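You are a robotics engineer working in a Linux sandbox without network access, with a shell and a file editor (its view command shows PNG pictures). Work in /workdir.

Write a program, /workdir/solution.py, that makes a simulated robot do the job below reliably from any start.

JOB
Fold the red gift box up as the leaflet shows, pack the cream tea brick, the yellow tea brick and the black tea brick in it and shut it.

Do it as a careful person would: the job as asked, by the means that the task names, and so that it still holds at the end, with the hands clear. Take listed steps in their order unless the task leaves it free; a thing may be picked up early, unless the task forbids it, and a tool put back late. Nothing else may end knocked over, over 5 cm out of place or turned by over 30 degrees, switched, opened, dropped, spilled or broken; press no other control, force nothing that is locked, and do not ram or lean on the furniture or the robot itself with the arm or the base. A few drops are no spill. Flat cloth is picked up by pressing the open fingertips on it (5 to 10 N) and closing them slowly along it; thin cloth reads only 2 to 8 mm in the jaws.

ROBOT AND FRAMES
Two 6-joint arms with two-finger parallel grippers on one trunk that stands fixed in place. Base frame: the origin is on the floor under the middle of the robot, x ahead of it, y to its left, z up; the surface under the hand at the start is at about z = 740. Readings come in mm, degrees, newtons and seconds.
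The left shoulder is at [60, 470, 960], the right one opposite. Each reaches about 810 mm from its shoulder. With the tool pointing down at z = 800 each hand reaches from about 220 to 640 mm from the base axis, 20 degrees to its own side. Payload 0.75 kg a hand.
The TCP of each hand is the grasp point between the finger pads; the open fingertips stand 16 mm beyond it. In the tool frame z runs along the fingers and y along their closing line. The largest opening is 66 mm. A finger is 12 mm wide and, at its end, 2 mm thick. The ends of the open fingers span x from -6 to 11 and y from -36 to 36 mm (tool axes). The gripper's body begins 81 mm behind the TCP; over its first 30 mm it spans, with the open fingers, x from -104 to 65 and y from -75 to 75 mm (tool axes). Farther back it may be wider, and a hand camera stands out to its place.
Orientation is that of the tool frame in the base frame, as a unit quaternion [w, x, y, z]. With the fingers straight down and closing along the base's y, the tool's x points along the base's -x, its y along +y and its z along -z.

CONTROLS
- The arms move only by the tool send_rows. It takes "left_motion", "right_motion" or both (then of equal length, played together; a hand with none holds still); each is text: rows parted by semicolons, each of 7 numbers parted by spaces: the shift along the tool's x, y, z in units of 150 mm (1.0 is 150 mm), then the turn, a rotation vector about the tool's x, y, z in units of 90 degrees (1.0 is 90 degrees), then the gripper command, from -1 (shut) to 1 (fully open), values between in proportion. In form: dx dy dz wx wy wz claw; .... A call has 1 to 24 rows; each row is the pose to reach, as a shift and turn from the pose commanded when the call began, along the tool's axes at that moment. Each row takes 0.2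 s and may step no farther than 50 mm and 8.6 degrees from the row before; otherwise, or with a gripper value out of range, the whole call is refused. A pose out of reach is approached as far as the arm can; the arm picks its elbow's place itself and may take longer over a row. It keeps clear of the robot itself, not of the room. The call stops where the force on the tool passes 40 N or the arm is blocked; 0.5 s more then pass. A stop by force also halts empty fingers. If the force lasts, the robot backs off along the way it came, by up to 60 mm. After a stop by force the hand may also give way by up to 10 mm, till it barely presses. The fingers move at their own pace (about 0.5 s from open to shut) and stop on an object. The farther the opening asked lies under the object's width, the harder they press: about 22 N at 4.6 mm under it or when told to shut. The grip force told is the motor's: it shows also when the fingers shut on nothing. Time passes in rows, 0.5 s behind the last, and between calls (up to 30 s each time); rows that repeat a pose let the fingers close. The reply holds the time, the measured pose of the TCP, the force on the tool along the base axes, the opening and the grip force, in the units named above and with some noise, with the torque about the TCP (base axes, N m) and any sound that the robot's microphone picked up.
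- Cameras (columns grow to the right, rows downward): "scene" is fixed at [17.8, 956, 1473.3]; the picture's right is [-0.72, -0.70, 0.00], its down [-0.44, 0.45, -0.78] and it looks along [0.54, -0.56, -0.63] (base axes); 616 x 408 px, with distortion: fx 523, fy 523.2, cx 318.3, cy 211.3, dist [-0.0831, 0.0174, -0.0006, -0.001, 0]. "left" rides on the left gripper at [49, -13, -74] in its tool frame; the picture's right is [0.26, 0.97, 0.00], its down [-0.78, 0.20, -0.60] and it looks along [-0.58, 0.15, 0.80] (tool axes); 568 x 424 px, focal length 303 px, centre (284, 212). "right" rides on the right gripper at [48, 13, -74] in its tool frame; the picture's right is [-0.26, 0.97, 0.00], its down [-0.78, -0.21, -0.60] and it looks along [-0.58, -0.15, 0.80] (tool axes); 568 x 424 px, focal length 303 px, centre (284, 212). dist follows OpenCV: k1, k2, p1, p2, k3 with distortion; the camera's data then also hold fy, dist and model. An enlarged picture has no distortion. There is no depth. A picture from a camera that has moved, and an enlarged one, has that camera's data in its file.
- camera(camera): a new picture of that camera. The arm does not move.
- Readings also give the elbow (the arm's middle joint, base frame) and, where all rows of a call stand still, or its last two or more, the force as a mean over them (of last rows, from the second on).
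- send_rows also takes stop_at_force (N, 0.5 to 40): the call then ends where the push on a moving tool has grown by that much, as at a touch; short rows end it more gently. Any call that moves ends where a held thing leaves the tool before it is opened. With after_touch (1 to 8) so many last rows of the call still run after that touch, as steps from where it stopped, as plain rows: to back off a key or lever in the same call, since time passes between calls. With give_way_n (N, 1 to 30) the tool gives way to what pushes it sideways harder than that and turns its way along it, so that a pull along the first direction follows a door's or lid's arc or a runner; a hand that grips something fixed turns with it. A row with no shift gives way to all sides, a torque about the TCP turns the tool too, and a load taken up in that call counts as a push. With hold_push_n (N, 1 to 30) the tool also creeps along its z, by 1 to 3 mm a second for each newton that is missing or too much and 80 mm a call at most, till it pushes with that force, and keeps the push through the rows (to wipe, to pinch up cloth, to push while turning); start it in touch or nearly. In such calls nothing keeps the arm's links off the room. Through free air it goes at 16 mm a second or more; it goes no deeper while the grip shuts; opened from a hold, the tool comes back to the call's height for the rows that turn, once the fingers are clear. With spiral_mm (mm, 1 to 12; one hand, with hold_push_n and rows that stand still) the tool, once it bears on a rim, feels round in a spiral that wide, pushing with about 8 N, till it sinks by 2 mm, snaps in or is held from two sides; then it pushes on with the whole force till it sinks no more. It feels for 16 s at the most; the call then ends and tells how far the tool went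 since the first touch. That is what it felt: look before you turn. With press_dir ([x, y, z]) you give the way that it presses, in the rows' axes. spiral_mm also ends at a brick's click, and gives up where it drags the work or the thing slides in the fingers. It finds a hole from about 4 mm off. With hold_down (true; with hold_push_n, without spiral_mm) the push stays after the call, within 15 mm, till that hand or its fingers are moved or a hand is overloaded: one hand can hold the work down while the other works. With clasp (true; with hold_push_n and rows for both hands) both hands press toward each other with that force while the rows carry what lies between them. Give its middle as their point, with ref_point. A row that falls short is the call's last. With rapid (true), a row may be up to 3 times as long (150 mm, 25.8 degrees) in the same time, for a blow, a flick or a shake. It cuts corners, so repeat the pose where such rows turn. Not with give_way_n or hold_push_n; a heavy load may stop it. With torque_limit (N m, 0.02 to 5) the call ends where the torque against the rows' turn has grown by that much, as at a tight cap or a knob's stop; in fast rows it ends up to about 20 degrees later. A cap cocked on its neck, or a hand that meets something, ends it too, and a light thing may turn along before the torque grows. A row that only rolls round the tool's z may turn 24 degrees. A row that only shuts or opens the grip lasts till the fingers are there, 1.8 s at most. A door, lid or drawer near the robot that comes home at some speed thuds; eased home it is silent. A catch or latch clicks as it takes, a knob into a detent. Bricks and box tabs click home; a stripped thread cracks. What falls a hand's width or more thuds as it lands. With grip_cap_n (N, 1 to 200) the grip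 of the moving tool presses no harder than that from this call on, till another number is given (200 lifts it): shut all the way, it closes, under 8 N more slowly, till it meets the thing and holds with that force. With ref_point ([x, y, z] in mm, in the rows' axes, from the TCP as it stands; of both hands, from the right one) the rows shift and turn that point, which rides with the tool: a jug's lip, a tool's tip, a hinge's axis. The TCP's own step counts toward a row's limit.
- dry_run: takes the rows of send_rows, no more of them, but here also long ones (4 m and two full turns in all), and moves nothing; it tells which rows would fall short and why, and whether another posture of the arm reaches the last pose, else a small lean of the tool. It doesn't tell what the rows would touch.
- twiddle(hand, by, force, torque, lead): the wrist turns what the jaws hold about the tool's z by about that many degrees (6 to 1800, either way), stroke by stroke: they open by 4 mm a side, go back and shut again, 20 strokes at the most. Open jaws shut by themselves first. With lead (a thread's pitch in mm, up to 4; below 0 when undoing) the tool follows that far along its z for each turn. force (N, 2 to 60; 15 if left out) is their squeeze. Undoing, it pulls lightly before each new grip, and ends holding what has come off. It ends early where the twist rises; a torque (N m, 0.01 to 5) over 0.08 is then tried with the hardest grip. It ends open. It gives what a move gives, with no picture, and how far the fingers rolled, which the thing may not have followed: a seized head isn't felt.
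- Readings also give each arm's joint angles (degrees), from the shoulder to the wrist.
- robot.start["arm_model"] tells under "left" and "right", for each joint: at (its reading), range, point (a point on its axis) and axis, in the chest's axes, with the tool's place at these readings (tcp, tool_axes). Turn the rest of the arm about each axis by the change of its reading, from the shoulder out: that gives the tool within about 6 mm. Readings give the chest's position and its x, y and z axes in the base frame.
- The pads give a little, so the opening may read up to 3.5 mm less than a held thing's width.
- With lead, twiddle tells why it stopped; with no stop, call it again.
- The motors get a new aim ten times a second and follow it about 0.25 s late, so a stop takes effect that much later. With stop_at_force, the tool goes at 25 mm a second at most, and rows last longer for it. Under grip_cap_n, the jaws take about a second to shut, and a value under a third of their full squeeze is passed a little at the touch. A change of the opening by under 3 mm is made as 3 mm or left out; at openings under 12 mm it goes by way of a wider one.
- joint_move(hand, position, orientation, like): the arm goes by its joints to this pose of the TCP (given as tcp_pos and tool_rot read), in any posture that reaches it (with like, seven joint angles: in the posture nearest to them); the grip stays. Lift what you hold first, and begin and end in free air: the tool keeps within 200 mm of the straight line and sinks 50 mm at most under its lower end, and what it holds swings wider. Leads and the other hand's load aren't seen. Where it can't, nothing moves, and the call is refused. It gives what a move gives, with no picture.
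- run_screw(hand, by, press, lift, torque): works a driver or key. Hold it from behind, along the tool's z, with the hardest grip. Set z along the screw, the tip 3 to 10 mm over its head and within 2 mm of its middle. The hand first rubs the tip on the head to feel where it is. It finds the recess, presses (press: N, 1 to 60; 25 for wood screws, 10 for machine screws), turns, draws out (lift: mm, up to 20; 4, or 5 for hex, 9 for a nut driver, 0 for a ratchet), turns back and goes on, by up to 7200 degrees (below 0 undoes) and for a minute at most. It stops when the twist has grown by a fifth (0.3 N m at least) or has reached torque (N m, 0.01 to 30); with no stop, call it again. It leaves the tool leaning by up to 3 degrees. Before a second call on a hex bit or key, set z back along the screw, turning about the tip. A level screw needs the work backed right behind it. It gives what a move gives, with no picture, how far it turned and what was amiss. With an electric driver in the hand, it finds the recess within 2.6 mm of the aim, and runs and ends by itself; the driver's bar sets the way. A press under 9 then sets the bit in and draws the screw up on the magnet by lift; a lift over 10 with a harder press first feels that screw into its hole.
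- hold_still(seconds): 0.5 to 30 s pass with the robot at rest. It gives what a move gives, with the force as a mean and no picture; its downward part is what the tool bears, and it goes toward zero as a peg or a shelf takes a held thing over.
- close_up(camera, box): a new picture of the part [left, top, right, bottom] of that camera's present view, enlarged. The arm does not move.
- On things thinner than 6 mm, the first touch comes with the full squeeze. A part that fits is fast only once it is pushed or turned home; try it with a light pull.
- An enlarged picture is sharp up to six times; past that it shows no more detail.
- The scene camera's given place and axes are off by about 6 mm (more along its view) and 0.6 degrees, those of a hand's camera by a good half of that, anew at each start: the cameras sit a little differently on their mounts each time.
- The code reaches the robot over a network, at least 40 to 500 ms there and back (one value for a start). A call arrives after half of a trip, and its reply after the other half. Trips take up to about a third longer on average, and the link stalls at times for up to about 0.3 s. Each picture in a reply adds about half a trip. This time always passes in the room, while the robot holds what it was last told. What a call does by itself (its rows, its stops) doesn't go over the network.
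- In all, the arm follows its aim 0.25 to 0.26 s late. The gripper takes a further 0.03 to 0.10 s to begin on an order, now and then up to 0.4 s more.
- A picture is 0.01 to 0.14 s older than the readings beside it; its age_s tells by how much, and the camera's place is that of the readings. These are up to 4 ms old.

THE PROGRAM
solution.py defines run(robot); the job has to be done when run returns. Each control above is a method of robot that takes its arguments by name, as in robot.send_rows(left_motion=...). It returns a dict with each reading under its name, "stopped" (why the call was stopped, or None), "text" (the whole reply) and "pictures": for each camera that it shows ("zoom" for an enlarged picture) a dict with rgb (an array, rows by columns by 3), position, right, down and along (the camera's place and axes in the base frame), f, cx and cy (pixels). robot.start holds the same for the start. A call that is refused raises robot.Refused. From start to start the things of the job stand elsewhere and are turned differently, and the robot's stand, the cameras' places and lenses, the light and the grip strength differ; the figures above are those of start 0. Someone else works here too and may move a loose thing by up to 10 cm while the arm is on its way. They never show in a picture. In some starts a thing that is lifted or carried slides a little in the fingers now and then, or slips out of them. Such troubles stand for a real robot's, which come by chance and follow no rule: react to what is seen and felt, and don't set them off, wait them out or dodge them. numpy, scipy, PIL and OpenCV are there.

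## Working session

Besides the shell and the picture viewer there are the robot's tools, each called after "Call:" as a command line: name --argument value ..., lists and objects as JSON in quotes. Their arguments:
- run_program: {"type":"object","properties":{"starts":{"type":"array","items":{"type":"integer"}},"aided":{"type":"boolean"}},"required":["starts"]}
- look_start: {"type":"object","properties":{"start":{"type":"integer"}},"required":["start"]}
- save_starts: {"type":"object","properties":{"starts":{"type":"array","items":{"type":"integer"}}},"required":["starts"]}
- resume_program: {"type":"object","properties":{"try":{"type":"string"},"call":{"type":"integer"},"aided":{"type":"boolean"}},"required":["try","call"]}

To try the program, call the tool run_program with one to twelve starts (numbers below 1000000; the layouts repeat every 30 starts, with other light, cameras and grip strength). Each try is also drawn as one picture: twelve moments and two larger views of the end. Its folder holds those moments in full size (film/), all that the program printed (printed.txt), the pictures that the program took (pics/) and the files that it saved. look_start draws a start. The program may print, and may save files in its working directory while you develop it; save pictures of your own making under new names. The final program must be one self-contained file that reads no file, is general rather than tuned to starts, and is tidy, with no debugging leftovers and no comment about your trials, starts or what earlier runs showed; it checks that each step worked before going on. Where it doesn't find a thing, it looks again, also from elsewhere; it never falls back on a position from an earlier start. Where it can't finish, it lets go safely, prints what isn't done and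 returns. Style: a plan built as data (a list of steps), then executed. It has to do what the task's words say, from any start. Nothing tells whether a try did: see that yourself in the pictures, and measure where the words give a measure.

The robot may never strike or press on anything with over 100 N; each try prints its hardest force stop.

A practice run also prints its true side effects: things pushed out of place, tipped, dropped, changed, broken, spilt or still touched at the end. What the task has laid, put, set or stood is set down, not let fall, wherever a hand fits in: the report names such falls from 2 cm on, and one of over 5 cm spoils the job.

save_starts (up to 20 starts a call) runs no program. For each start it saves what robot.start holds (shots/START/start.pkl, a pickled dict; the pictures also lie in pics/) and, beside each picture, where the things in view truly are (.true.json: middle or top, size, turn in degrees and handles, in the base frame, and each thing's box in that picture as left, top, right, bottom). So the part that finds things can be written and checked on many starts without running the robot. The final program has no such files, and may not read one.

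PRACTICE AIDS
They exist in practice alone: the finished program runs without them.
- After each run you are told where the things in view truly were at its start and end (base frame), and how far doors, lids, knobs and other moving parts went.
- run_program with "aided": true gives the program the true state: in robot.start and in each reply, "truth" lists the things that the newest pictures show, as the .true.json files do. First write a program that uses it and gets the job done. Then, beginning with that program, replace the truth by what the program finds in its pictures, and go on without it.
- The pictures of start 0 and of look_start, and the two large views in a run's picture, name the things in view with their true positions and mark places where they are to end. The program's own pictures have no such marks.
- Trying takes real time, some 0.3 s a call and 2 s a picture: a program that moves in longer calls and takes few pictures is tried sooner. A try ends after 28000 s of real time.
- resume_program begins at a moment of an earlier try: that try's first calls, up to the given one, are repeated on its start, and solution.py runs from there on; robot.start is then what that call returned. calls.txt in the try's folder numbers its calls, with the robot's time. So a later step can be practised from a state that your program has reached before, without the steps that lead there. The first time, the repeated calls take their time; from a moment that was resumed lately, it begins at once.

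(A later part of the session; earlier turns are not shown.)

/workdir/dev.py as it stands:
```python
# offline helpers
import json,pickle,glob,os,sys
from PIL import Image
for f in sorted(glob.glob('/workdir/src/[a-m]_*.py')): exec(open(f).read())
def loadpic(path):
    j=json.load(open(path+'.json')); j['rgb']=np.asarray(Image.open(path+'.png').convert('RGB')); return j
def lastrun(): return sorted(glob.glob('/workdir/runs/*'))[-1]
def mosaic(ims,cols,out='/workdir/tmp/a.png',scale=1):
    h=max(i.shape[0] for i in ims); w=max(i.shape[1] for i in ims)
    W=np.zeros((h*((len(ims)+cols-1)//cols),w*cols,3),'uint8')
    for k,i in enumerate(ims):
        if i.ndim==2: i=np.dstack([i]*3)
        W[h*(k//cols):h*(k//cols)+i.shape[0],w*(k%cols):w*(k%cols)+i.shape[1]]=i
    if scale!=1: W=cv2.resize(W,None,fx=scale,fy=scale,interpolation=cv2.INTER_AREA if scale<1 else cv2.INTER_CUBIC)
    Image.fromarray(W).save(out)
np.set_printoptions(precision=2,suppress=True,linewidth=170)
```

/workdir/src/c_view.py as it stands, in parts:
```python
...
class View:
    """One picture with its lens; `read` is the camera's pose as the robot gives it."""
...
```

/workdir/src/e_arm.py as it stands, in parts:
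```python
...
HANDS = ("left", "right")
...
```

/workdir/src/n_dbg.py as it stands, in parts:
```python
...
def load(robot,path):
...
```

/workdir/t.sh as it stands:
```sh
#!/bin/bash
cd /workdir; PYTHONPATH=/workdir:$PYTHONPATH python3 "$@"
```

```bash
cd /workdir && ls runs/039_start12 | head -20; for r in 033 034 035 036 037 038 039; do echo "== $r"; cut -c1-175 runs/${r}_start12/printed.txt | grep -v "^checkpoint" | sed 's/  */ /g' | head -34; done
```

```text
calls.txt
ck_329.pkl
film
film.png
pics
printed.txt
snap_0306.jpg
snap_0307r.jpg
snap_0316.jpg
snap_0329.jpg
solution.py
== 033
[216 360s] pre box [410, 60, 741] 0 tilt 0 rs=80 rfe=76 rbe=76 ls=78 lfe=76 lbe=77
 look left 61 97 shift [-0.3 -1.7 0.4]
hold ((20, -76, 1), -90, 25, 180, 48, 12, 19, 57)
 tipped l [-103.8 8.4 74.7] [-105.5 8.6 74.3] w 1.8 F [-5. 15. -1.] g 33.0 | [412, 57] t32 front=32 rs=81 rfe=76 rbe=76 ls=77 lfe=76 lbe=77
 rest l [-105.1 43.6 68.6] [-126.5 42.6 64.2] w 21.9 F [ 5. -8. -5.] g 0.1 | [411, 65] t0 front=7
[233 388s] started box [411, 65, 742] 3 tilt 0 front=7 rs=80 rfe=75 ls=77 lfe=76 lbe=77
 look right 57 84 shift [ 2.4 -1.4 -1.4]
 under r [ 21.5 -116.9 24.8] [ 21.6 -148.3 0.2] w 39.9 F [-10. -8. 6.] g 0.1 | [411, 65] t0 
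hold ((-25, -89, 1), 90, 42, 0, 16, 4, 20, 23)
 held r [ 22. -115.2 24.9] [ 22.3 -146.8 0.2] w 40.2 F [-5. -4. 3.] g 0.6 | [411, 65] t4 front=4 top=8 inner=7
 35.0 r [ 21.5 -110.5 44.3] [ 21.5 -140.4 20.7] w 38.1 F [ -1. -2. -12.] g 1.8 | [411, 65] t4 top=26 inner=14
 l [-24.1 -88.5 2.6] [-24.1 -88.5 2.6] w 0.0 F [-10. 14. 29.] g 26.0 | [411, 65] t4 
 70.0 r [ 20.9 -107.2 49.6] [ 20.9 -124. 36.5] w 21.3 F [-10. -12. -0.] g 2.4 | [411, 65] t4 top=57
 l [-23.9 -88.9 2.5] [-23.9 -88.9 2.5] w 0.0 F [-3. 7. 28.] g 26.0 | [411, 65] t4 
 100.0 r [ 20.5 -90.6 50.9] [ 20.6 -103.6 40.7] w 16.5 F [-11. -12. 4.] g 1.4 | [411, 65] t4 top=89 inner=11
 l [-23.6 -89.1 2.6] [-23.6 -89.1 2.6] w 0.0 F [-7. 11. 28.] g 25.8 | [411, 65] t4 
 128.0 r [ 18.6 -74.8 42.3] [ 18.7 -87.6 32.4] w 16.2 F [ -8. -11. 8.] g 0.0 | [411, 65] t4 top=116 inner=10 lfe=77
 l [-23.6 -89.2 2.5] [-23.6 -89.2 2.5] w 0.0 F [-6. 12. 28.] g 25.8 | [411, 65] t4 
[248 412s] kinked box [411, 65, 745] 3 tilt 4 front=3 top=115 inner=10 back=0 rs=80 rfe=76 rbe=76 ls=77 lfe=77 lbe=77
 rest r [ 22.1 -134.8 69.3] [ 22.4 -159.3 50. ] w 31.2 F [10. 7. -7.] g 0.1 | [412, 66] t0 front=8 top=59 inner=1
[252 417s] kink box [412, 66, 742] 2 tilt 0 front=7 top=58 inner=1 rs=80 rfe=76 rbe=76 ls=77 lfe=76 lbe=76
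carry 29.01506044461501
 look left 43 64 shift [ 0.3 -0.4 -0.3]
[263 433s] moved box [404, 28, 742] 1 tilt 0 front=10 top=59 inner=1 rs=80 rfe=76 rbe=76 ls=77 lfe=76 lbe=76
[(40, 37, 28), (34, 37, 30), (27, 37, 28), (20, 36, 26), (13, 35, 23), (6, 35, 19), (2, 34, 16), (1, 32, 13), (4, 30, 10), (7, 28, 7), (10, 25, 3), (13, 22, -3), (14, 18, -7),
hold ((40, 30, 1), 80, 25, 90, -4, 0, 21, 40)
 look right 57 99 shift [-0.1 0.2 0.7]
 under r [ -1.1 -56.4 41. ] [ -0.7 -104. 1.1] w 62.1 F [-8. -8. 5.] g 0.1 | [407, 28] t0 front=11 rs=88 rbe=66
 raised r [ -1.2 -16. 81.8] [ -0.9 -64. 41.4] w 62.7 F [-10. -14. 2.] g 2.3 | [407, 28] t0 front=88 top=53 rs=78 rfe=98 rbe=64 ls=75 lfe=101
[276 456s] raised box [407, 28, 741] 1 tilt 0 front=88 top=52 inner=1 rs=78 rfe=98 rbe=64 ls=74 lfe=101 lbe=76
 over r [ -0.7 -32.1 66.5] [ -0.5 -60.8 41.8] w 37.8 F [6. 1. 3.] g 1.5 | [407, 28] t0 front=93 rfe=105 lfe=109
 crimp r [ -1.6 -29.4 51.6] [ -1.5 -62.7 43.7] w 34.2 F [-14. -20. 10.] g 0.1 | [407, 28] t0 front=92 top=73 inner=9 rs=85 rfe=109 ls=84 lfe=113
 crimp r [ -1.5 -27.7 43.5] [ -1.3 -60.9 45.6] w 33.3 F [-14. -21. 13.] g 8.1 | [407, 28] t0 top=86 rs=91 rfe=111 ls=91
 crimp r [ 0. -33.3 43.6] [ 0.1 -54.8 47.6] w 21.9 F [ -8. -12. 15.] g 0.0 | [407, 28] t0 front=90 top=91 inner=7 rfe=109 lfe=110
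== 034
[54 93s] pre box [404, -8, 742] -88 tilt 0 
 look right 137 137 shift [-4.5 1.1 0.3]
 closed r [87.4 -2. 2.2] [148.3 -1.9 -0.7] w 60.9 F [-2. -3. 21.] g 9.0 | [404, -10] t0 
 rocked r [87.7 -2.2 2.4] [144.9 -2.2 16.9] w 59.1 F [-4. -6. 19.] g 8.4 | [404, -10] t0 rs=23
 rest r [80.5 -1.6 53.4] [144.5 -1.4 69.8] w 66.0 F [-1. -2. -6.] g 0.1 | [404, -8] t0 rs=5
[66 113s] cracked box [404, -8, 742] -88 tilt 0 rs=5
[73 124s] hold box [405, -9, 741] -88 tilt 0 rs=5
 top [ 6.5 16.1 -16.6] r [49. -1.5 32.4] [73.9 -1.6 15.1] w 30.3 F [-11. -17. 13.] g 1.3 | [405, -10] t0 rs=158 rfe=-70 rbe=-70
 rest r [107.1 -0.9 101.1] [131.7 -0.7 83.8] w 30.0 F [ 9. 7. -5.] g 0.0 | [406, -10] t0 rs=83 rfe=-34 rbe=-34
[87 146s] swept box [404, -7, 742] -88 tilt 0 rs=83 rfe=-33 rbe=-33
 look left 132 132 shift [-3. -2. 0.5]
 closed l [-146.8 -0.6 -0.2] [-89.6 -0.9 2.6] w 57.3 F [-6. 6. 19.] g 5.6 | [404, -5] t0 
 rocked l [-144.1 -0.3 16.6] [-89.7 -0.6 2.9] w 56.1 F [-7. 10. 18.] g 5.8 | [404, -5] t0 ls=22
 rest l [-145.5 0.6 69.2] [-81.5 0.3 53.3] w 66.0 F [-0. 1. -6.] g 0.1 | [405, -8] t0 ls=4
[101 168s] cracked box [405, -8, 742] -88 tilt 0 rs=83 rfe=-33 rbe=-33 ls=4
[108 179s] hold box [406, -7, 741] -88 tilt 0 rs=83 rfe=-33 rbe=-33 ls=4
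 top [ 6.1 -16.8 -16. ] l [-77.2 -2.7 16. ] [-51.7 -2.6 33.4] w 30.9 F [-16. 23. 19.] g 2.9 | [407, -7] t0 ls=148 lfe=-31 lbe=-31
 rest l [-134.7 0.1 84.6] [-110.1 -0.1 101.8] w 30.0 F [ 9. -7. -6.] g 0.1 | [407, -7] t0 ls=78 lfe=-16 lbe=-16
[121 200s] swept box [406, -8, 742] -88 tilt 0 rs=83 rbe=-33 ls=77 lfe=-16 lbe=-16
[129 209s] hold box [406, -8, 741] -88 tilt 0 rs=83 rbe=-33 ls=77 lfe=-16 lbe=-16
1 -93.27861906128763 45.224907594943744
-1 27.352970519556507 18.979982622947773
left front ear room [27, 31, 34, 34] [-135, -83, -35, 12]
 look left 48 52 shift [ 0.3 -2.3 -0.7]
 pinched l [-113.5 -85.2 25.2] [-115.2 -84.7 24.8] w 1.8 F [ 1. -2. 6.] g 33.0 | [406, -8] t0 ls=76
 top l [-93.8 -33.1 29.3] [-92.3 -34. 29.7] w 1.8 F [ 7. -8. -2.] g 32.9 | [406, -7] t0 lfe=150
 back l [-78.9 -58.3 32.8] [-79. -60.1 32.8] w 1.8 F [ 10. -12. -6.] g 33.0 | [406, -7] t0 lfe=88
 rest l [-89.3 -48.4 70.8] [-90. -70.3 70.6] w 21.9 F [ 7. -8. -6.] g 0.1 | [406, -7] t0 lfe=78
[141 234s] front ear box [406, -7, 741] -88 tilt 0 rs=83 rfe=-33 rbe=-33 ls=77 lfe=77 lbe=-16
1 -100.88942662369558 45.60265867469306
-1 19.873829486318733 20.986334707801007
left back ear room [21, 20, 23, 27] [32, -14, -63, -113]
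 look left 42 42 shift [-2.1 -1.5 0.5]
 pinched l [-114.6 84.4 25. ] [-112.9 84.9 25.3] w 1.8 F [-14. 10. 2.] g 32.9 | [406, -7] t0 
== 035
[264 433s] pre box [404, 28, 742] 1 tilt 0 front=10 top=59 inner=1 rs=80 rfe=76 rbe=76 ls=77 lfe=76 lbe=76
hold ((0, 15, 1), 75, 35, 135, 11, 18, 23, 23)
 look right 46 99 shift [0.5 0.4 0.1]
 under r [ -2. -51.2 42. ] [ -1.9 -100.3 0.6] w 64.2 F [-8. -9. 6.] g 0.5 | [404, 27] t0 front=11 top=59 inner=1 rs=81 rfe=76 rbe=76 ls=77 lfe=76 lbe=77
 raised r [ -2.3 -18.5 78.4] [ -1.9 -68.3 36.9] w 64.8 F [-11. -14. 2.] g 2.4 | [405, 27] t0 front=83 top=55 rs=76 rfe=92 ls=74 lfe=94
[277 456s] raised box [405, 27, 741] 1 tilt 0 front=82 top=54 inner=1 rs=76 rfe=92 rbe=76 ls=74 lfe=94 lbe=76
 aim -10 now -23 F 1 r [ -2.2 -16.7 61.8] [ -1.8 -63.8 40.8] w 51.6 F [-13. -15. 10.] g 29.5 | [405, 27] t0 front=90 top=65 inner=3 rs=80 rfe=105 ls=79 lfe=107
 aim -9 now -21 F 9 r [ -2. -16.6 61. ] [ -1.7 -63.9 40.6] w 51.6 F [ -9. -12. 18.] g 29.6 | [405, 27] t0 top=66
 aim -7 now -20 F 12 r [ -2.2 -16. 60.3] [ -1.8 -63.7 40.6] w 51.6 F [-11. -14. 20.] g 29.7 | [405, 27] t0 
 aim -6 now -19 F 15 r [ -2.2 -16.5 59.5] [ -1.8 -64.1 40.5] w 51.3 F [-11. -13. 21.] g 29.2 | [405, 27] t0 top=68
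 aim -5 now -15 F 18 r [ -1.8 -17.7 57.3] [ -1.2 -66.1 39.4] w 51.6 F [-10. -16. 23.] g 29.1 | [405, 27] t0 front=87 top=72 inner=4 rs=82 rfe=103 ls=81 lfe=106
 aim -1 now 16 F 21 r [ -2.1 -25.8 38.1] [ -1.9 -71.5 24.3] w 47.7 F [ -9. -13. 16.] g 14.7 | [405, 27] t0 front=73 top=86 inner=26 rs=90 rfe=89 ls=90 lfe=93
[284 463s] half box [405, 27, 741] 1 tilt 0 front=73 top=85 inner=27 rs=90 rfe=89 rbe=76 ls=90 lfe=93 lbe=76
 [286] ['stopped in row 3 (right hand): the held thing left the tool; the commanded pose is now the measured one']
 aim 30 now 90 F 22 r [ -8. -33.4 4.7] [ -8. -72.4 3.2] w 39.0 F [-4. -5. 0.] g 5.0 | [403, 24] t0 front=77 top=56 inner=69 lfe=89
 shut r [ 0.3 -32.2 20.9] [ 0.5 -66.4 20.7] w 34.2 F [-13. -18. 2.] g 29.6 | [411, 29] t3 top=23 inner=103 rs=89 ls=89
[288 468s] shut box [411, 29, 756] 1 tilt 3 front=77 top=22 inner=103 rs=89 rfe=88 rbe=76 ls=89 lfe=88 lbe=76
 open r [ 0.4 -31.7 21.5] [ 0.6 -66.2 21.3] w 34.5 F [-5. -5. 1.] g 19.8 | [411, 29] t3 
 away r [ -1.8 -33.4 93.8] [ -1.8 -69.4 93.9] w 36.0 F [ 0. 0. -14.] g 33.3 | [410, 22] t15 front=69 top=30 inner=92 back=-2 rfe=88
[291 472s] away box [410, 22, 815] 1 tilt 15 front=68 top=29 inner=92 back=-1 lid=0 rs=89 rfe=88 rbe=76 ls=89 lfe=88 lbe=76
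== 036
[278 456s] pre box [405, 27, 741] 1 tilt 0 front=82 top=54 inner=1 rs=76 rfe=92 rbe=76 ls=74 lfe=94 lbe=76
 over r [ 0.9 -36.7 82.7] [ 1.2 -61.4 49.1] w 41.7 F [3. 2. 6.] g 0.0 | [405, 27] t0 front=90 top=51 rs=78 rfe=100 rbe=76 ls=76 lfe=101 lbe=77
 aim -5 now -28 F 4 r [ 1.2 -21.6 63.5] [ 1.2 -60.2 47.6] w 41.7 F [ -7. -10. 14.] g 0.2 | [405, 27] t0 top=66 inner=1 rs=82 rfe=104 ls=80 lfe=107
 aim -14 now -38 F 7 r [ 1.4 -26. 68.1] [ 1.4 -62.1 47.9] w 41.4 F [ -9. -11. 16.] g 0.0 | [405, 27] t0 front=88 rfe=99 lfe=101
 aim -24 now -49 F 10 r [ 1.8 -30.1 72.4] [ 1.8 -63.2 48.1] w 41.1 F [ -9. -11. 18.] g 0.1 | [405, 27] t0 top=65 rs=83 rfe=96 ls=82 lfe=98
 aim -35 now -66 F 13 r [ 1.9 -35.9 77.4] [ 2.1 -65.4 48.3] w 41.4 F [-2. -6. 8.] g 0.0 | [405, 27] t0 front=84 top=64 rfe=90 lfe=93
 aim -52 now -90 F 16 r [ 2.3 -43.7 83. ] [ 2.5 -66.1 48.8] w 40.8 F [-3. -7. 9.] g 0.1 | [405, 27] t0 top=62
 aim -76 now -90 F 19 r [ 1. -56.1 85.6] [ 1.3 -67. 46.5] w 40.5 F [7. 0. 6.] g 0.0 | [405, 27] t0 front=86 top=58 rfe=92
 aim -76 now -90 F 22 r [ 1.1 -56.4 85.2] [ 1.3 -67.1 46.4] w 40.2 F [ 6. 0. 10.] g 0.0 | [405, 27] t0 
 aim -76 now -90 F 23 r [ 1.1 -56.4 85.2] [ 1.3 -67.2 46.4] w 40.2 F [ 6. -1. 10.] g 0.1 | [405, 27] t0 
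 aim -76 now -90 F 23 r [ 1.2 -56.3 85.2] [ 1.3 -67. 46.4] w 40.2 F [ 6. -0. 9.] g 0.1 | [405, 27] t0 
 aim -76 now -90 F 23 r [ 1.2 -57.1 85. ] [ 1.3 -67.6 46.2] w 40.2 F [ 7. 1. 10.] g 0.1 | [405, 27] t0 rfe=91 lfe=91
 aim -76 now -90 F 23 r [ 1. -56.2 85.2] [ 1.4 -66.8 46.4] w 40.2 F [ 7. -0. 10.] g 0.0 | [405, 27] t0 top=57 rfe=93 lfe=93
 aim -76 now -90 F 23 r [ 1.3 -56.4 85.2] [ 1.3 -67. 46.4] w 40.2 F [ 8. -0. 9.] g 0.0 | [405, 27] t0 
 aim -76 now -90 F 23 r [ 1.2 -56.3 85.1] [ 1.4 -67.1 46.3] w 40.2 F [ 6. -0. 10.] g 0.0 | [405, 27] t0 
 aim -76 now -90 F 23 r [ 1.3 -55.7 85.2] [ 1.5 -66.5 46.4] w 40.2 F [7. 1. 9.] g 0.0 | [405, 27] t0 front=87
 aim -76 now -90 F 23 r [ 1.3 -56.4 85.2] [ 1.5 -67. 46.4] w 40.2 F [ 8. 1. 10.] g 0.1 | [405, 27] t0 
== 037
[278 456s] pre box [405, 27, 741] 1 tilt 0 front=82 top=54 inner=1 rs=76 rfe=92 rbe=76 ls=74 lfe=94 lbe=76
 over0 f[6. 0.] lag[-1. 0.] r [ 0.4 -30.5 87.3] [ 1.1 -64.5 32.5] w 64.5 F [ 2. -0. 2.] g 1.0 | [405, 27] t0 front=89 top=52 inner=1 rs=77 rfe=99 rbe=76 ls=76 lfe=101 l
 over3 f[3. 2.] lag[-1. -1.] r [ 0.7 -38.9 76.6] [ 1.1 -64.3 33.4] w 50.1 F [ 3. -1. 4.] g 1.5 | [405, 27] t0 top=50 ls=76
 f0 f[-0. 1.] lag[0. 1.] r [ -1.3 -34.4 66.7] [ -1.2 -66.1 31.4] w 47.4 F [-1. -5. -6.] g 0.1 | [405, 27] t0 front=86 top=61 rs=80 rfe=97 ls=78 lfe=99
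 f3 f[-1. -1.] lag[0. 1.] r [ -1.1 -29.5 54.8] [ -1. -65.7 31.1] w 43.2 F [-10. -10. 6.] g 0.7 | [405, 27] t0 front=90 top=74 inner=4 rs=84 rfe=104 ls=84 lfe=106
 f6 f[-3. -5.] lag[2. 4.] r [ -1.1 -29. 40.9] [ -1. -67.2 27.4] w 40.5 F [ -9. -11. 5.] g 0.4 | [405, 27] t0 top=95 inner=6 rs=91 rfe=99 ls=92 lfe=101
 f6 f[-2. -3.] lag[2. 4.] r [ -1.2 -29.3 40.7] [ -1. -67.3 27.6] w 40.2 F [ -9. -12. 6.] g 0.5 | [405, 27] t0 rfe=96
 f6 f[-1. -2.] lag[1. 3.] r [ -1.3 -28.3 41.3] [ -1. -66.3 28.1] w 40.2 F [-3. -5. 4.] g 0.0 | [405, 27] t0 front=89 rfe=93 lfe=100
 f9 f[-3. -3.] lag[ 1. -2.] r [ -1.2 -29.3 37.1] [ -0.9 -66. 29.7] w 37.5 F [-12. -15. 8.] g 0.3 | [405, 27] t0 top=96 inner=12 rs=90 rfe=91 lfe=97
[287 465s] half box [405, 27, 741] 1 tilt 0 front=88 top=96 inner=11 rs=90 rbe=76 ls=91 lfe=96 lbe=76
 f0 f[ 1. -5.] lag[-1. -5.] r [ 0.2 -28.9 34.4] [ 0.4 -63.4 29.8] w 34.8 F [-13. -16. 12.] g 6.0 | [406, 29] t0 inner=18 lfe=95
 f0 f[ 3. -8.] lag[-1. -5.] r [ 0.3 -28.9 34.2] [ 0.5 -63.4 29.7] w 34.8 F [-4. -5. 14.] g 4.9 | [406, 29] t0 
 f0 f[ 4. -12.] lag[-0. -2.] r [ 0.3 -30.3 31.2] [ 0.6 -63.6 27. ] w 33.6 F [-10. -14. 13.] g 1.3 | [406, 29] t0 inner=25 lfe=94
 f2 f[ 4. -12.] lag[0. 3.] r [ 0.7 -36.5 20.7] [ 0.8 -62.3 19.5] w 25.8 F [-10. -12. 8.] g 2.3 | [407, 30] t0 top=98 inner=48 lfe=90
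 [293] ['stopped in row 2 (right hand): the held thing left the tool; the commanded pose is now the measured one']
STOP
 f4 f[ 3. -8.] lag[-0. 2.] r [ -0.6 -41.1 17. ] [ -0.5 -62.7 16.9] w 21.6 F [ 9. 12. 2.] g 3.2 | [406, 30] t0 inner=59
 shut r [ 1.4 -40.6 24.9] [ 1.6 -59.5 24.6] w 18.9 F [11. 15. -5.] g 31.6 | [408, 31] t3 top=96 inner=62 back=2
[295 474s] shut box [408, 31, 746] 2 tilt 3 front=88 top=96 inner=62 back=1 lid=0 rs=90 rbe=76 ls=91 lfe=89 lbe=76
 open r [ 2.1 -34.7 29.3] [ 2.4 -65.3 28.8] w 30.6 F [ 6. 8. -6.] g 1.8 | [409, 28] t1 front=87 top=89 inner=46 ls=90
 away r [ 1.9 -36.8 110.1] [ 2.1 -66.8 109.7] w 30.0 F [-2. -2. -6.] g 0.0 | [407, 42] t0 front=49 top=60 inner=31 back=-0 rs=82 ls=80 lfe=79
[298 477s] away box [407, 42, 742] 2 tilt 0 front=49 top=59 inner=31 rs=81 rbe=75 ls=80 lfe=78 lbe=76
== 038
[289 467s] pre box [405, 27, 741] 1 tilt 0 front=88 top=96 inner=11 rs=90 rbe=76 ls=91 lfe=96 lbe=76
 f0 f[ -0. -12.] lag[3. 7.] r [ -1.8 -29.4 21.6] [ -1.6 -66.8 18.8] w 37.5 F [ -9. -12. 7.] g 1.0 | [405, 27] t0 front=88 top=98 inner=34 rs=90 rbe=76 ls=91 lfe=91 lbe=77
 f0 f[ 0. -8.] lag[3. 9.] r [ -2.9 -29.1 19.6] [ -2.8 -66.9 17.3] w 37.8 F [-0. -2. 6.] g 2.1 | [405, 26] t0 
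 f2 f[-0. -3.] lag[1. 3.] r [ -2.1 -31.3 17.9] [ -1.9 -64. 18. ] w 32.7 F [-12. -18. 4.] g 3.2 | [406, 29] t0 inner=42 lfe=90
 f2 f[ 1. -2.] lag[0. 3.] r [ -1.4 -30.2 18.3] [ -1.1 -63.2 18.5] w 33.0 F [-13. -18. 2.] g 3.2 | [406, 29] t0 
 [294] ['stopped in row 2 (right hand): the held thing left the tool; the commanded pose is now the measured one']
STOP
 f4 f[1. 0.] lag[-2. 1.] r [ -0.2 -33.1 12.7] [ 0. -61.9 12.7] w 28.8 F [10. 13. 2.] g 1.8 | [407, 31] t0 inner=52
 f0 f[ 0. -4.] lag[ -3. -11.] r [ 1.1 -35.2 15. ] [ 1.3 -59.3 18.5] w 24.3 F [-13. -20. 4.] g 4.8 | [409, 35] t2 inner=60 back=2
 f0 f[ 1. -10.] lag[-4. -9.] r [ 1.8 -34.6 13.7] [ 1.8 -59. 17.3] w 24.6 F [-3. -5. 7.] g 5.7 | [409, 35] t1 
 shut r [ 2.2 -41.7 18.7] [ 2.1 -50.6 20.1] w 9.0 F [-6. -8. 5.] g 32.6 | [410, 42] t2 front=90 top=70 inner=110 rs=88 ls=88
 roll r [ 2. -45.5 17.8] [ 2.1 -53.6 18.1] w 8.1 F [15. 20. -4.] g 33.4 | [409, 38] t1 top=71
 roll r [ 1.7 -47.7 16.3] [ 1.7 -55.7 15.3] w 8.1 F [13. 16. -5.] g 33.5 | [409, 37] t8 top=70 back=-0
 roll r [ 1.8 -47.8 18.6] [ 1.9 -55.9 19.1] w 8.1 F [-14. -19. 2.] g 33.1 | [409, 35] t2 top=71 back=2
 roll r [ 1.7 -49.3 15.9] [ 1.8 -57.4 15.2] w 8.1 F [13. 16. -5.] g 32.3 | [409, 35] t6 inner=109 back=-0
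[302 482s] shut box [408, 35, 748] 1 tilt 6 front=89 top=71 inner=108 rs=88 rbe=75 ls=88 lfe=89 lbe=76
 open r [ 2.4 -37.2 18.9] [ 2.6 -67.4 15.9] w 30.3 F [ 7. 9. -6.] g 0.0 | [408, 35] t0 top=70 inner=108
 away r [ 2. -38.9 99.2] [ 2.1 -69. 96.2] w 30.3 F [-3. -2. -6.] g 0.0 | [408, 35] t0 
[305 485s] away box [408, 35, 742] 1 tilt 0 front=89 top=70 inner=107 rs=88 rbe=75 ls=88 lfe=89 lbe=76
== 039
[306 485s] pre box [408, 35, 742] 1 tilt 0 front=89 top=70 inner=107 rs=88 rbe=75 ls=88 lfe=89 lbe=76
 look right 22 53 shift [-0.3 0.1 -0.1]
 press 3 r [ -0.5 -56. 56.9] [ -0.5 -56. 56.9] w 0.0 F [-10. -13. 1.] g 22.3 | [408, 35] t0 front=90 top=70 inner=108 rs=88 rbe=76 ls=88 lfe=90 lbe=77
 press 8 r [ -1.2 -57. 53.4] [ -1.2 -57. 53.4] w 0.0 F [2. 2. 5.] g 22.2 | [408, 35] t0 
 press 14 r [ -2. -58. 48.5] [ -2. -58. 48.5] w 0.0 F [ 0. -0. 6.] g 22.4 | [408, 35] t0 
 press 20 r [ -2. -58.1 48.2] [ -2. -58.1 48.2] w 0.0 F [ -9. -13. 10.] g 22.9 | [408, 35] t0 
 press 28 r [ -2. -58. 48.] [ -2. -58. 48.] w 0.0 F [-7. -8. 16.] g 22.4 | [408, 35] t0 
 off r [ 0.6 -54.1 93.5] [ 0.6 -54.1 93.5] w 0.0 F [-1. -4. -7.] g 22.9 | [408, 35] t0 
[316 493s] pressed box [408, 35, 742] 1 tilt 0 front=89 top=70 inner=107 rs=88 rbe=75 ls=88 lfe=89 lbe=76
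 squeeze r [ 0.8 -48.6 34.5] [ 0.8 -57.6 34.4] w 9.0 F [1. 2. 4.] g 9.8 | [408, 41] t0 
 down r [ 0.8 -48.4 33.1] [ 0.9 -57.7 33. ] w 9.3 F [-11. -13. 12.] g 10.1 | [408, 41] t0 
 open r [ 1.3 -43.3 37.6] [ 1.4 -63.4 37.3] w 20.1 F [ 6. 8. -6.] g 0.1 | [408, 41] t0 
 squeeze r [ 0.6 -49.4 38. ] [ 0.6 -58.4 37.9] w 9.0 F [15. 18. -0.] g 14.6 | [408, 41] t0 
 down r [ 0.6 -49.2 35.9] [ 0.6 -58.2 35.8] w 9.0 F [ 1. 2. 20.] g 15.2 | [408, 41] t0 
 open r [ -0.3 -44.2 36.1] [ -0.3 -64.3 36. ] w 20.1 F [-2. -4. -6.] g 0.0 | [408, 40] t0 
 squeeze r [ 0.3 -49.4 37.5] [ 0.3 -57.5 37.5] w 8.1 F [ 3. 4. -0.] g 32.8 | [408, 41] t0 inner=110
 down r [ 0.4 -48.9 34.7] [ 0.4 -57.3 34.6] w 8.4 F [ 0. 0. 29.] g 33.2 | [408, 41] t0 top=78 inner=102
 [327] ['heard: click, click']
 open r [ -0.2 -43.8 35.8] [ -0.1 -64.2 35.6] w 20.4 F [-3. -4. -6.] g 0.1 | [408, 41] t0 top=80 inner=99
[329 510s] squeezed box [408, 41, 742] 2 tilt 0 front=89 top=80 inner=98 rs=88 rbe=75 ls=88 lfe=89 lbe=76
```

```bash
cd /workdir && cat > tmp/m.py <<'EOF'
from dev import *
fs=[]
for r in ('034','053','055'):
    fs+=sorted(glob.glob(f'runs/{r}_start12/pics/*_left.png')+glob.glob(f'runs/{r}_start12/pics/*_right.png'))
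print(len(fs)); 
sel=fs[4::3][:9]; print(sel)
mosaic([np.asarray(Image.open(f).convert('RGB')) for f in sel],3,scale=.9)
EOF
./t.sh tmp/m.py
```

```text
29
['runs/034_start12/pics/203_right.png', 'runs/053_start12/pics/469_left.png', 'runs/053_start12/pics/539_left.png', 'runs/053_start12/pics/602_right.png', 'runs/053_start12/pics/645_right.png', 'runs/053_start12/pics/674_left.png', 'runs/055_start12/pics/607_left.png', 'runs/055_start12/pics/667_right.png', 'runs/055_start12/pics/692_right.png']
```

View /workdir/tmp/a.png

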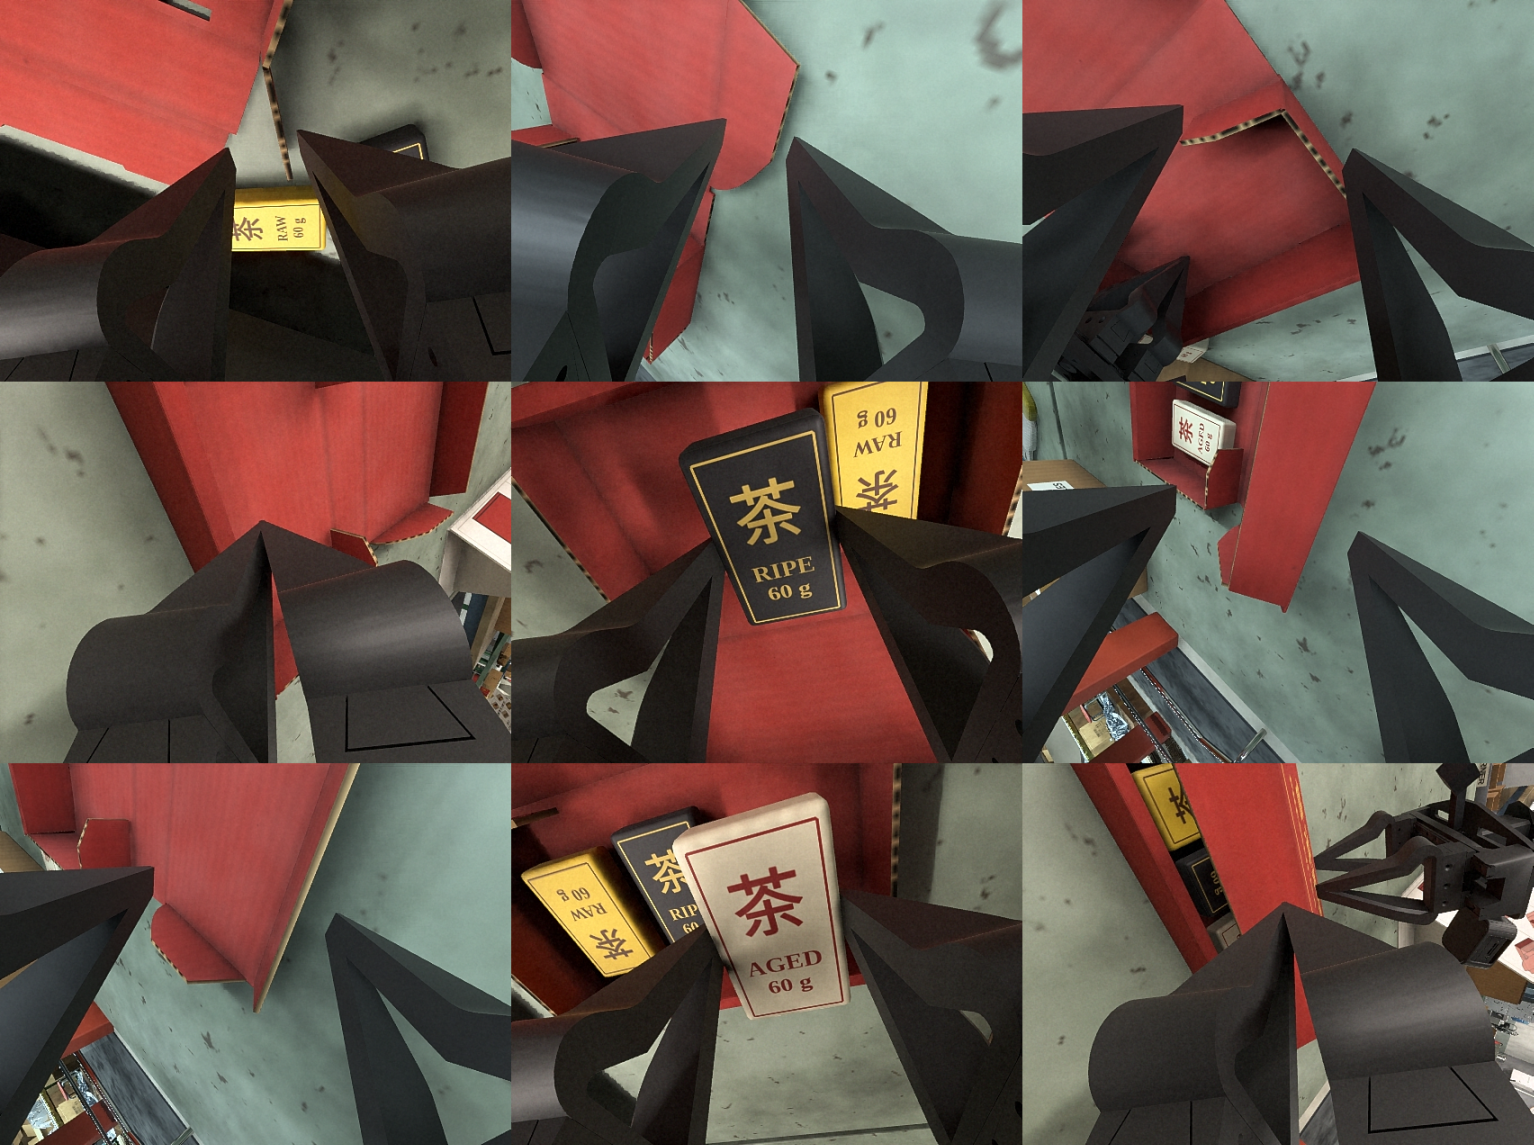

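```bash
cd /workdir && sed -n '/^def run/,$p' runs/053_start12/solution.py | cut -c1-220; cut -c1-150 runs/053_start12/printed.txt | grep -v "^checkpoint" | sed 's/  */ /g' | head -48; echo; cut -c1-150 runs/055_start12/printed.txt | grep -v "^checkpoint" | sed 's/  */ /g' | head -22
```

```text
def run(robot):
    rig=load(robot,'043_start12/ck_368.pkl'); be=rig.belief
    snap(rig,'pre',(0,100,20),220); B=sync(rig)
    for h,o,s in (('right','left',-1),('left','right',1)):
        name=o+' wing'; P=PANELS[name]; along=(175-P.pivot[1])*P.axis[1]
        park(rig,o); sweep4(rig,h,name,178,27,[(-s*u,172,1) for u in (25,45)],[90+90*s+d for d in (-20,0,20)],along); snap(rig,'swept',(0,150,0),200); sync(rig)
        if be.angles[name]<88: return
    park(rig,'right'); park(rig,'left'); save(rig,'wings')
    carry_box(rig,'right','left side',flat(470,0,90,be.table),along=0); snap(rig,'L1',(0,100,20),220); sync(rig)
    for h in ('right','left'):
        park(rig,h); flatten_ear(rig,h,other(h)+' back ear'); park(rig,h); snap(rig,'ears',(0,100,20),220); sync(rig)
    park(rig,'left'); park(rig,'right'); carry_box(rig,'right','left side',flat(415,-60,0,be.table),along=0); snap(rig,'L4',(0,100,20),220); sync(rig); park(rig,'right'); save(rig,'L4')
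    sweep4(rig,'left','flap',178,27,[(u,v,1) for u in (-20,0) for v in (145,)],[250,270,290],0); snap(rig,'flap',(0,150,0),200); sync(rig); save(rig,'flap')
    if be.angles['flap']<86: return
    park(rig,'right'); park(rig,'left')
    back_up(rig,'left'); park(rig,'left',200); snap(rig,'back',(0,60,60),200); sync(rig); park(rig,'right')
    for (x,y,a),u in (((256,-159,30),-52),((307,-217,138),1),((573,-171,110),53)):
        pack(rig,'right',flat(x,y,a,be.table),u)
    park(rig,'right'); snap(rig,'packed',(0,30,20),170); sync(rig); save(rig,'packed')
    shut(rig,'left')
[369 576s] pre box [499, 24, 742] 91 tilt 0 front=89 top=80 inner=98 lid=5 rs=88 rbe=75 ls=88 lbe=76
 look right 95 116 shift [-3.2 -1.3 -0.9]
 under r [-103.3 176.9 14.6] [-123.7 176.7 0.2] w 24.9 F [-7. -8. 6.] g 0.5 | [501, 28] t0 front=89 top=80 inner=99 lid=6 rbe=76 ls=89 lbe=76
hold ((25, 172, 1), -20, 25, 0, 46, 40, 29, 57)
 held r [-102. 176. 14.5] [-122.3 175.8 0.2] w 24.9 F [-4. -5. 5.] g 0.5 | [500, 31] t5 rs=89 rw=1 lw=6
 f0 f[0. 4.] lag[-1. 2.] r [-99.4 175.7 28.2] [-120. 175.6 13.7] w 25.2 F [ -0. -3. -10.] g 1.9 | [500, 31] t5 lw=26
 f0 f[1. 7.] lag[-1. 2.] r [-98.9 175.7 28.8] [-119.8 175.7 14.1] w 25.5 F [ -1. -5. -10.] g 2.3 | [500, 31] t5 
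 f5 f[1. 6.] lag[ 0. -2.] r [-83.8 174.8 43.1] [-104.6 174.7 28.4] w 25.5 F [ -6. -12. 2.] g 1.8 | [500, 31] t5 lw=60
 f5 f[1. 4.] lag[ 0. -3.] r [-82.9 174.9 43.5] [-103.4 174.8 28.9] w 25.2 F [-4. -8. 4.] g 1.5 | [500, 31] t5 lw=62
 f10 f[ 0. -2.] lag[0. 3.] r [-68.7 175.1 36.7] [-89.5 175. 22.4] w 25.2 F [ -6. -12. 8.] g 1.3 | [500, 31] t5 lw=87
 f10 f[ 0. -1.] lag[0. 3.] r [-67.2 175.1 36.7] [-88. 175. 22.4] w 25.2 F [ -8. -13. 4.] g 1.8 | [500, 31] t5 lw=90
 f15 f[ 1. -2.] lag[-0. -2.] r [-50.8 175.3 28.3] [-70.9 175.3 14.1] w 24.6 F [-4. -9. 10.] g 0.1 | [500, 31] t5 lw=143
 f15 f[ 1. -3.] lag[-0. -1.] r [-50.1 175.4 27.5] [-70.2 175.2 13.2] w 24.6 F [-4. -7. 8.] g 0.1 | [500, 31] t5 lw=146
 f20 f[ 1. -2.] lag[-1. -2.] r [-49.1 176.1 18.9] [-68.7 176.1 5.1] w 24.0 F [-4. -7. 10.] g 0.1 | [500, 31] t5 lw=172
 f20 f[-0. -3.] lag[-1. -2.] r [-48.9 176.1 18.9] [-68.7 176. 4.8] w 24.3 F [-7. -7. 14.] g 0.1 | [500, 31] t5 
 rest r [-93.1 175. 91.9] [-113.5 174.9 77.6] w 24.9 F [ 5. 7. -5.] g 0.2 | [501, 31] t0 lw=92
[396 616s] swept box [501, 31, 742] 89 tilt 0 top=80 inner=98 back=0 lid=5 rs=88 rbe=75 rw=1 ls=88 lbe=76 lw=92
 look left 58 68 shift [1.1 0.3 0. ]
 under l [127.8 174.6 1.1] [108.1 174.7 14.8] w 24.0 F [-5. 5. 4.] g 0.1 | [501, 30] t0 
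hold ((-25, 172, 1), 180, 25, 0, 56, 19, 21, 57)
 held l [126.1 174. 0.9] [106.4 174.1 14.6] w 24.0 F [-2. 4. 4.] g 0.2 | [501, 27] t5 rw=6
 f0 f[0. 4.] lag[1. 3.] l [123.8 174.6 12.5] [103.3 174.5 26.7] w 24.9 F [ -1. 5. -10.] g 2.7 | [501, 27] t5 rw=24
 f0 f[1. 5.] lag[ 1. -0.] l [122.5 174.4 15.2] [102. 174.4 29.4] w 24.9 F [-3. 7. -9.] g 3.2 | [501, 27] t5 rw=28
 f5 f[1. 0.] lag[ 1. -2.] l [103.7 174.3 27.8] [ 83.7 174.4 42. ] w 24.6 F [-2. 7. -5.] g 1.9 | [501, 27] t5 rw=67
 f5 f[ 1. -1.] lag[ 1. -2.] l [103.3 174.4 27.8] [ 83.2 174.6 41.9] w 24.6 F [-1. 6. -5.] g 1.6 | [501, 27] t5 rw=68
 f10 f[ 1. -6.] lag[-0. 1.] l [ 86.5 175.7 23.1] [ 66.6 175.8 36.9] w 24.3 F [-5. 10. 5.] g 0.6 | [501, 27] t5 rw=105
 f15 f[ 1. -7.] lag[-1. 0.] l [ 72.1 176.2 11. ] [ 52.7 176.3 24.6] w 23.7 F [-4. 6. 8.] g 0.1 | [501, 27] t5 rw=157
 f20 f[ 1. -7.] lag[-1. -4.] l [ 70.3 176.3 5.9] [ 50.7 176.4 19.7] w 24.0 F [-9. 14. 21.] g 0.4 | [501, 27] t5 rw=172
 f20 f[ -3. -13.] lag[-1. -4.] l [ 70.3 176.2 5.8] [ 50.7 176.3 19.7] w 24.0 F [-12. 17. 25.] g 0.1 | [501, 27] t5 
 rest l [116.4 176. 77. ] [ 96.7 176.1 90.7] w 24.0 F [ 6. -4. -6.] g 0.0 | [501, 26] t0 rw=94
[421 655s] swept box [501, 26, 742] 90 tilt 0 top=80 inner=98 back=0 lid=5 rs=88 rbe=75 rw=93 ls=88 lbe=76 lw=92
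carry 7.868297339485146
 look right 46 66 shift [ 1.6 -0.7 0.4]
[439 688s] L1 box [471, 0, 742] 90 tilt 0 front=89 top=80 inner=98 lid=5 rs=88 rbe=75 rw=93 ls=88 lbe=76 lw=92
hold ((np.float64(50.0), -10, 1), 60, 15, 45, 15, 18, 17, 74)
 look right 38 68 shift [-0.5 -0.4 -0.2]
 down r [-76.6 78.6 27.2] [-113.1 31.3 26.2] w 59.7 F [4. 3. 4.] g 0.0 | [471, 0] t0 
 sq r [-73.2 59.6 27. ] [-107.6 32.1 26.3] w 44.1 F [-12. -11. 2.] g 0.2 | [471, 0] t0 ls=91 lbe=102
 sq r [-80.3 40. 25.7] [-104.5 31.8 25.1] w 25.5 F [-13. -13. 1.] g 0.2 | [471, 0] t0 lbe=141
 sq r [-94.8 32.2 25.2] [-103.1 31.4 25. ] w 8.4 F [14. 12. -5.] g 0.8 | [471, 0] t0 lbe=171
 shut r [-96.7 31.9 25.4] [-102.6 31.4 25.2] w 6.0 F [14. 12. 0.] g 30.9 | [471, 0] t0 lbe=172
 rest r [-75.9 79.4 77.2] [-114.9 29.6 76.2] w 63.3 F [-1. -1. -6.] g 0.1 | [470, 2] t0 lbe=93
[461 729s] ears box [470, 2, 742] 91 tilt 0 front=89 top=80 inner=98 lid=5 rs=88 rbe=75 rw=93 ls=90 lbe=93 lw=92
hold ((np.float64(-50.0), -10, 1), 120, 15, 135, 15, 17, 17, 74)
 look left 32 73 shift [-0.4 2.7 -0.7]
 down l [115.4 30.8 27.5] [78.3 78. 28.5] w 60.0 F [ 1. -2. 3.] g 0.0 | [470, 2] t0 
 sq l [108.3 30.9 27.7] [73.3 59.2 28.6] w 45.0 F [-11. 11. 1.] g 0.2 | [471, 2] t0 rbe=102
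 sq l [105.5 31.2 27.4] [81.7 39.3 28.1] w 25.2 F [-6. 5. 3.] g 0.1 | [471, 2] t0 rbe=143

[503 803s] pre box [414, -60, 742] 1 tilt 0 front=89 top=80 inner=98 lid=5 rs=89 rw=93 ls=90 lfe=89 lbe=93 lw=92
 look left 45 57 shift [-0.5 0.7 0.6]
 under l [ 0.2 249.1 0.4] [ 0. 228.9 14.5] w 24.6 F [-8. 5. 6.] g 0.0 | [414, -60] t0 front=89 top=80 lid=5 rs=90 rbe=94 rw=94 ls=90 lfe=90 l
hold ((0, 150, 1), 270, 35, 0, 47, 19, 9, 37)
 held l [ 1. 247.6 0.1] [ 0.9 227.4 14.2] w 24.6 F [-2. 3. 3.] g 0.7 | [414, -60] t4 inner=99 flap=15
 f0 f[-3. 4.] lag[-2. 3.] l [ 0.5 244.3 14.1] [ 0.6 223.6 28.5] w 25.2 F [ -0. 2. -12.] g 2.2 | [414, -60] t4 flap=37
 f0 f[-5. 6.] lag[-1. 1.] l [ 0.4 243.4 15.6] [ 0.4 222.8 30. ] w 25.2 F [ 1. 3. -12.] g 2.0 | [414, -60] t4 flap=40
 f5 f[-8. 4.] lag[-2. -0.] l [ 0.1 228.7 27.5] [ 0.2 208. 41.9] w 25.2 F [-3. 7. -6.] g 2.2 | [414, -60] t4 flap=72
 f10 f[-10. 0.] lag[ 1. -1.] l [ 0.3 215.8 29.3] [ 0.1 195.5 43.6] w 24.9 F [-9. 10. 4.] g 1.6 | [414, -60] t4 flap=98
 rest l [ 0.3 257.2 68.1] [ 0.2 237.3 82. ] w 24.3 F [ 8. -4. -6.] g 0.2 | [414, -62] t0 flap=48
[520 831s] flap box [414, -62, 742] 1 tilt 0 front=89 top=80 inner=98 back=0 lid=5 flap=48 rs=89 rbe=93 rw=93 ls=90 lbe=93 lw=92
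 look right 69 83 shift [-0.3 -0.4 -0.7]
 horn r [-17.5 -49.6 44.4] [-17.5 -49.6 44.4] w 0.0 F [ 2. -1. 13.] g 25.4 | [414, -62] t0 front=91 top=84 inner=95
gap 15.924778339831619
 look left 98 118 shift [-0. 0.7 0.5]
 under l [ 21. 213.1 8.1] [ 21. 164.9 51. ] w 64.5 F [-8. 5. 4.] g 0.8 | [414, -62] t0 top=87 inner=92 lid=8 rfe=90
 l [ 21.3 147.7 113.7] [ 21.1 106.2 163.1] w 64.5 F [-1. 3. -4.] g 0.2 | [414, -62] t1 top=90 inner=89 lid=26
 l [ 20.3 35.5 134. ] [ 20. -5.9 183.5] w 64.5 F [-10. 11. 2.] g 0.4 | [414, -62] t0 back=86 lid=23
 l [ 21.1 -3.3 100.2] [ 20.9 -44.5 149.4] w 64.2 F [-10. 12. 5.] g 0.0 | [414, -62] t0 back=91 lid=50
 rest l [ 19.8 228.1 141.1] [ 19.5 184.7 188.8] w 64.5 F [ 8. -5. -5.] g 0.1 | [414, -65] t0 front=89 lid=19
[547 881s] back box [414, -65, 741] 1 tilt 0 front=89 top=90 inner=88 back=36 lid=18 rs=89 rfe=89 rbe=93 ls=90 lbe=93 lw=92
w 43.5
```

```bash
cd /workdir && cat > tmp/b.py <<'EOF'
from dev import *
ims=[]
for s in range(20):
    st=pickle.load(open(f'shots/{s}/start.pkl','rb'))
    print(s,[ (np.round(st[h+'_tcp_pos']).astype(int).tolist()) for h in HANDS],end=' ')
print()
f=glob.glob('runs/055_start12/pics/6[4-7]*_right.png'); print(sorted(f))
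v=View('right',loadpic('runs/053_start12/pics/645_right'))
# top face corners of the frame line, by hand
src=np.float32([[698-511,456-381],[817-511,421-381],[836-511,608-381],[753-511,619-381]])/.9
dst=np.float32([[-19,-35],[19,-35],[19,35],[-19,35]])*8+[220,350]
Hm=cv2.getPerspectiveTransform(src,np.float32(dst)); ims.append(cv2.warpPerspective(v.rgb,Hm,(440,700)))
v=View('right',loadpic('runs/055_start12/pics/667_right'))
src=np.float32([[693-511,850-763],[817-511,818-763],[842-511,1000-763],[754-511,1012-763]])/.9
Hm=cv2.getPerspectiveTransform(src,np.float32(dst)); ims.append(cv2.warpPerspective(v.rgb,Hm,(440,700)))
for im in ims:
    for k in range(-40,41,10): cv2.line(im,(0,350+8*k),(14,350+8*k),(0,255,255)); cv2.line(im,(220+8*k,0),(220+8*k,14),(0,255,255))
mosaic(ims,2)
EOF
./t.sh tmp/b.py
```

```text
0 [[359, 215, 1050], [390, -151, 971]] 1 [[353, 225, 1041], [345, -75, 1008]] 2 [[382, 365, 1009], [347, -66, 976]] 3 [[360, 282, 974], [343, -85, 982]] 4 [[330, 131, 1058], [323, -146, 1032]] 5 [[264, 121, 1068], [284, -63, 1049]] 6 [[326, 138, 1000], [376, -184, 967]] 7 [[390, 149, 980], [393, -142, 974]] 8 [[485, 346, 976], [285, -57, 1063]] 9 [[267, 113, 1065], [382, -169, 979]] 10 [[433, 349, 1066], [339, -101, 991]] 11 [[435, 303, 999], [348, -65, 994]] 12 [[318, 156, 1037], [271, -104, 1059]] 13 [[339, 246, 1028], [329, -129, 1013]] 14 [[329, 131, 993], [271, -103, 1066]] 15 [[348, 232, 1060], [344, -82, 971]] 16 [[332, 122, 987], [266, -115, 1072]] 17 [[363, 286, 1044], [289, -25, 1018]] 18 [[397, 306, 1068], [351, -37, 989]] 19 [[449, 330, 1017], [282, -68, 1050]] 
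['runs/055_start12/pics/653_right.png', 'runs/055_start12/pics/667_right.png', 'runs/055_start12/pics/679_right.png']
```

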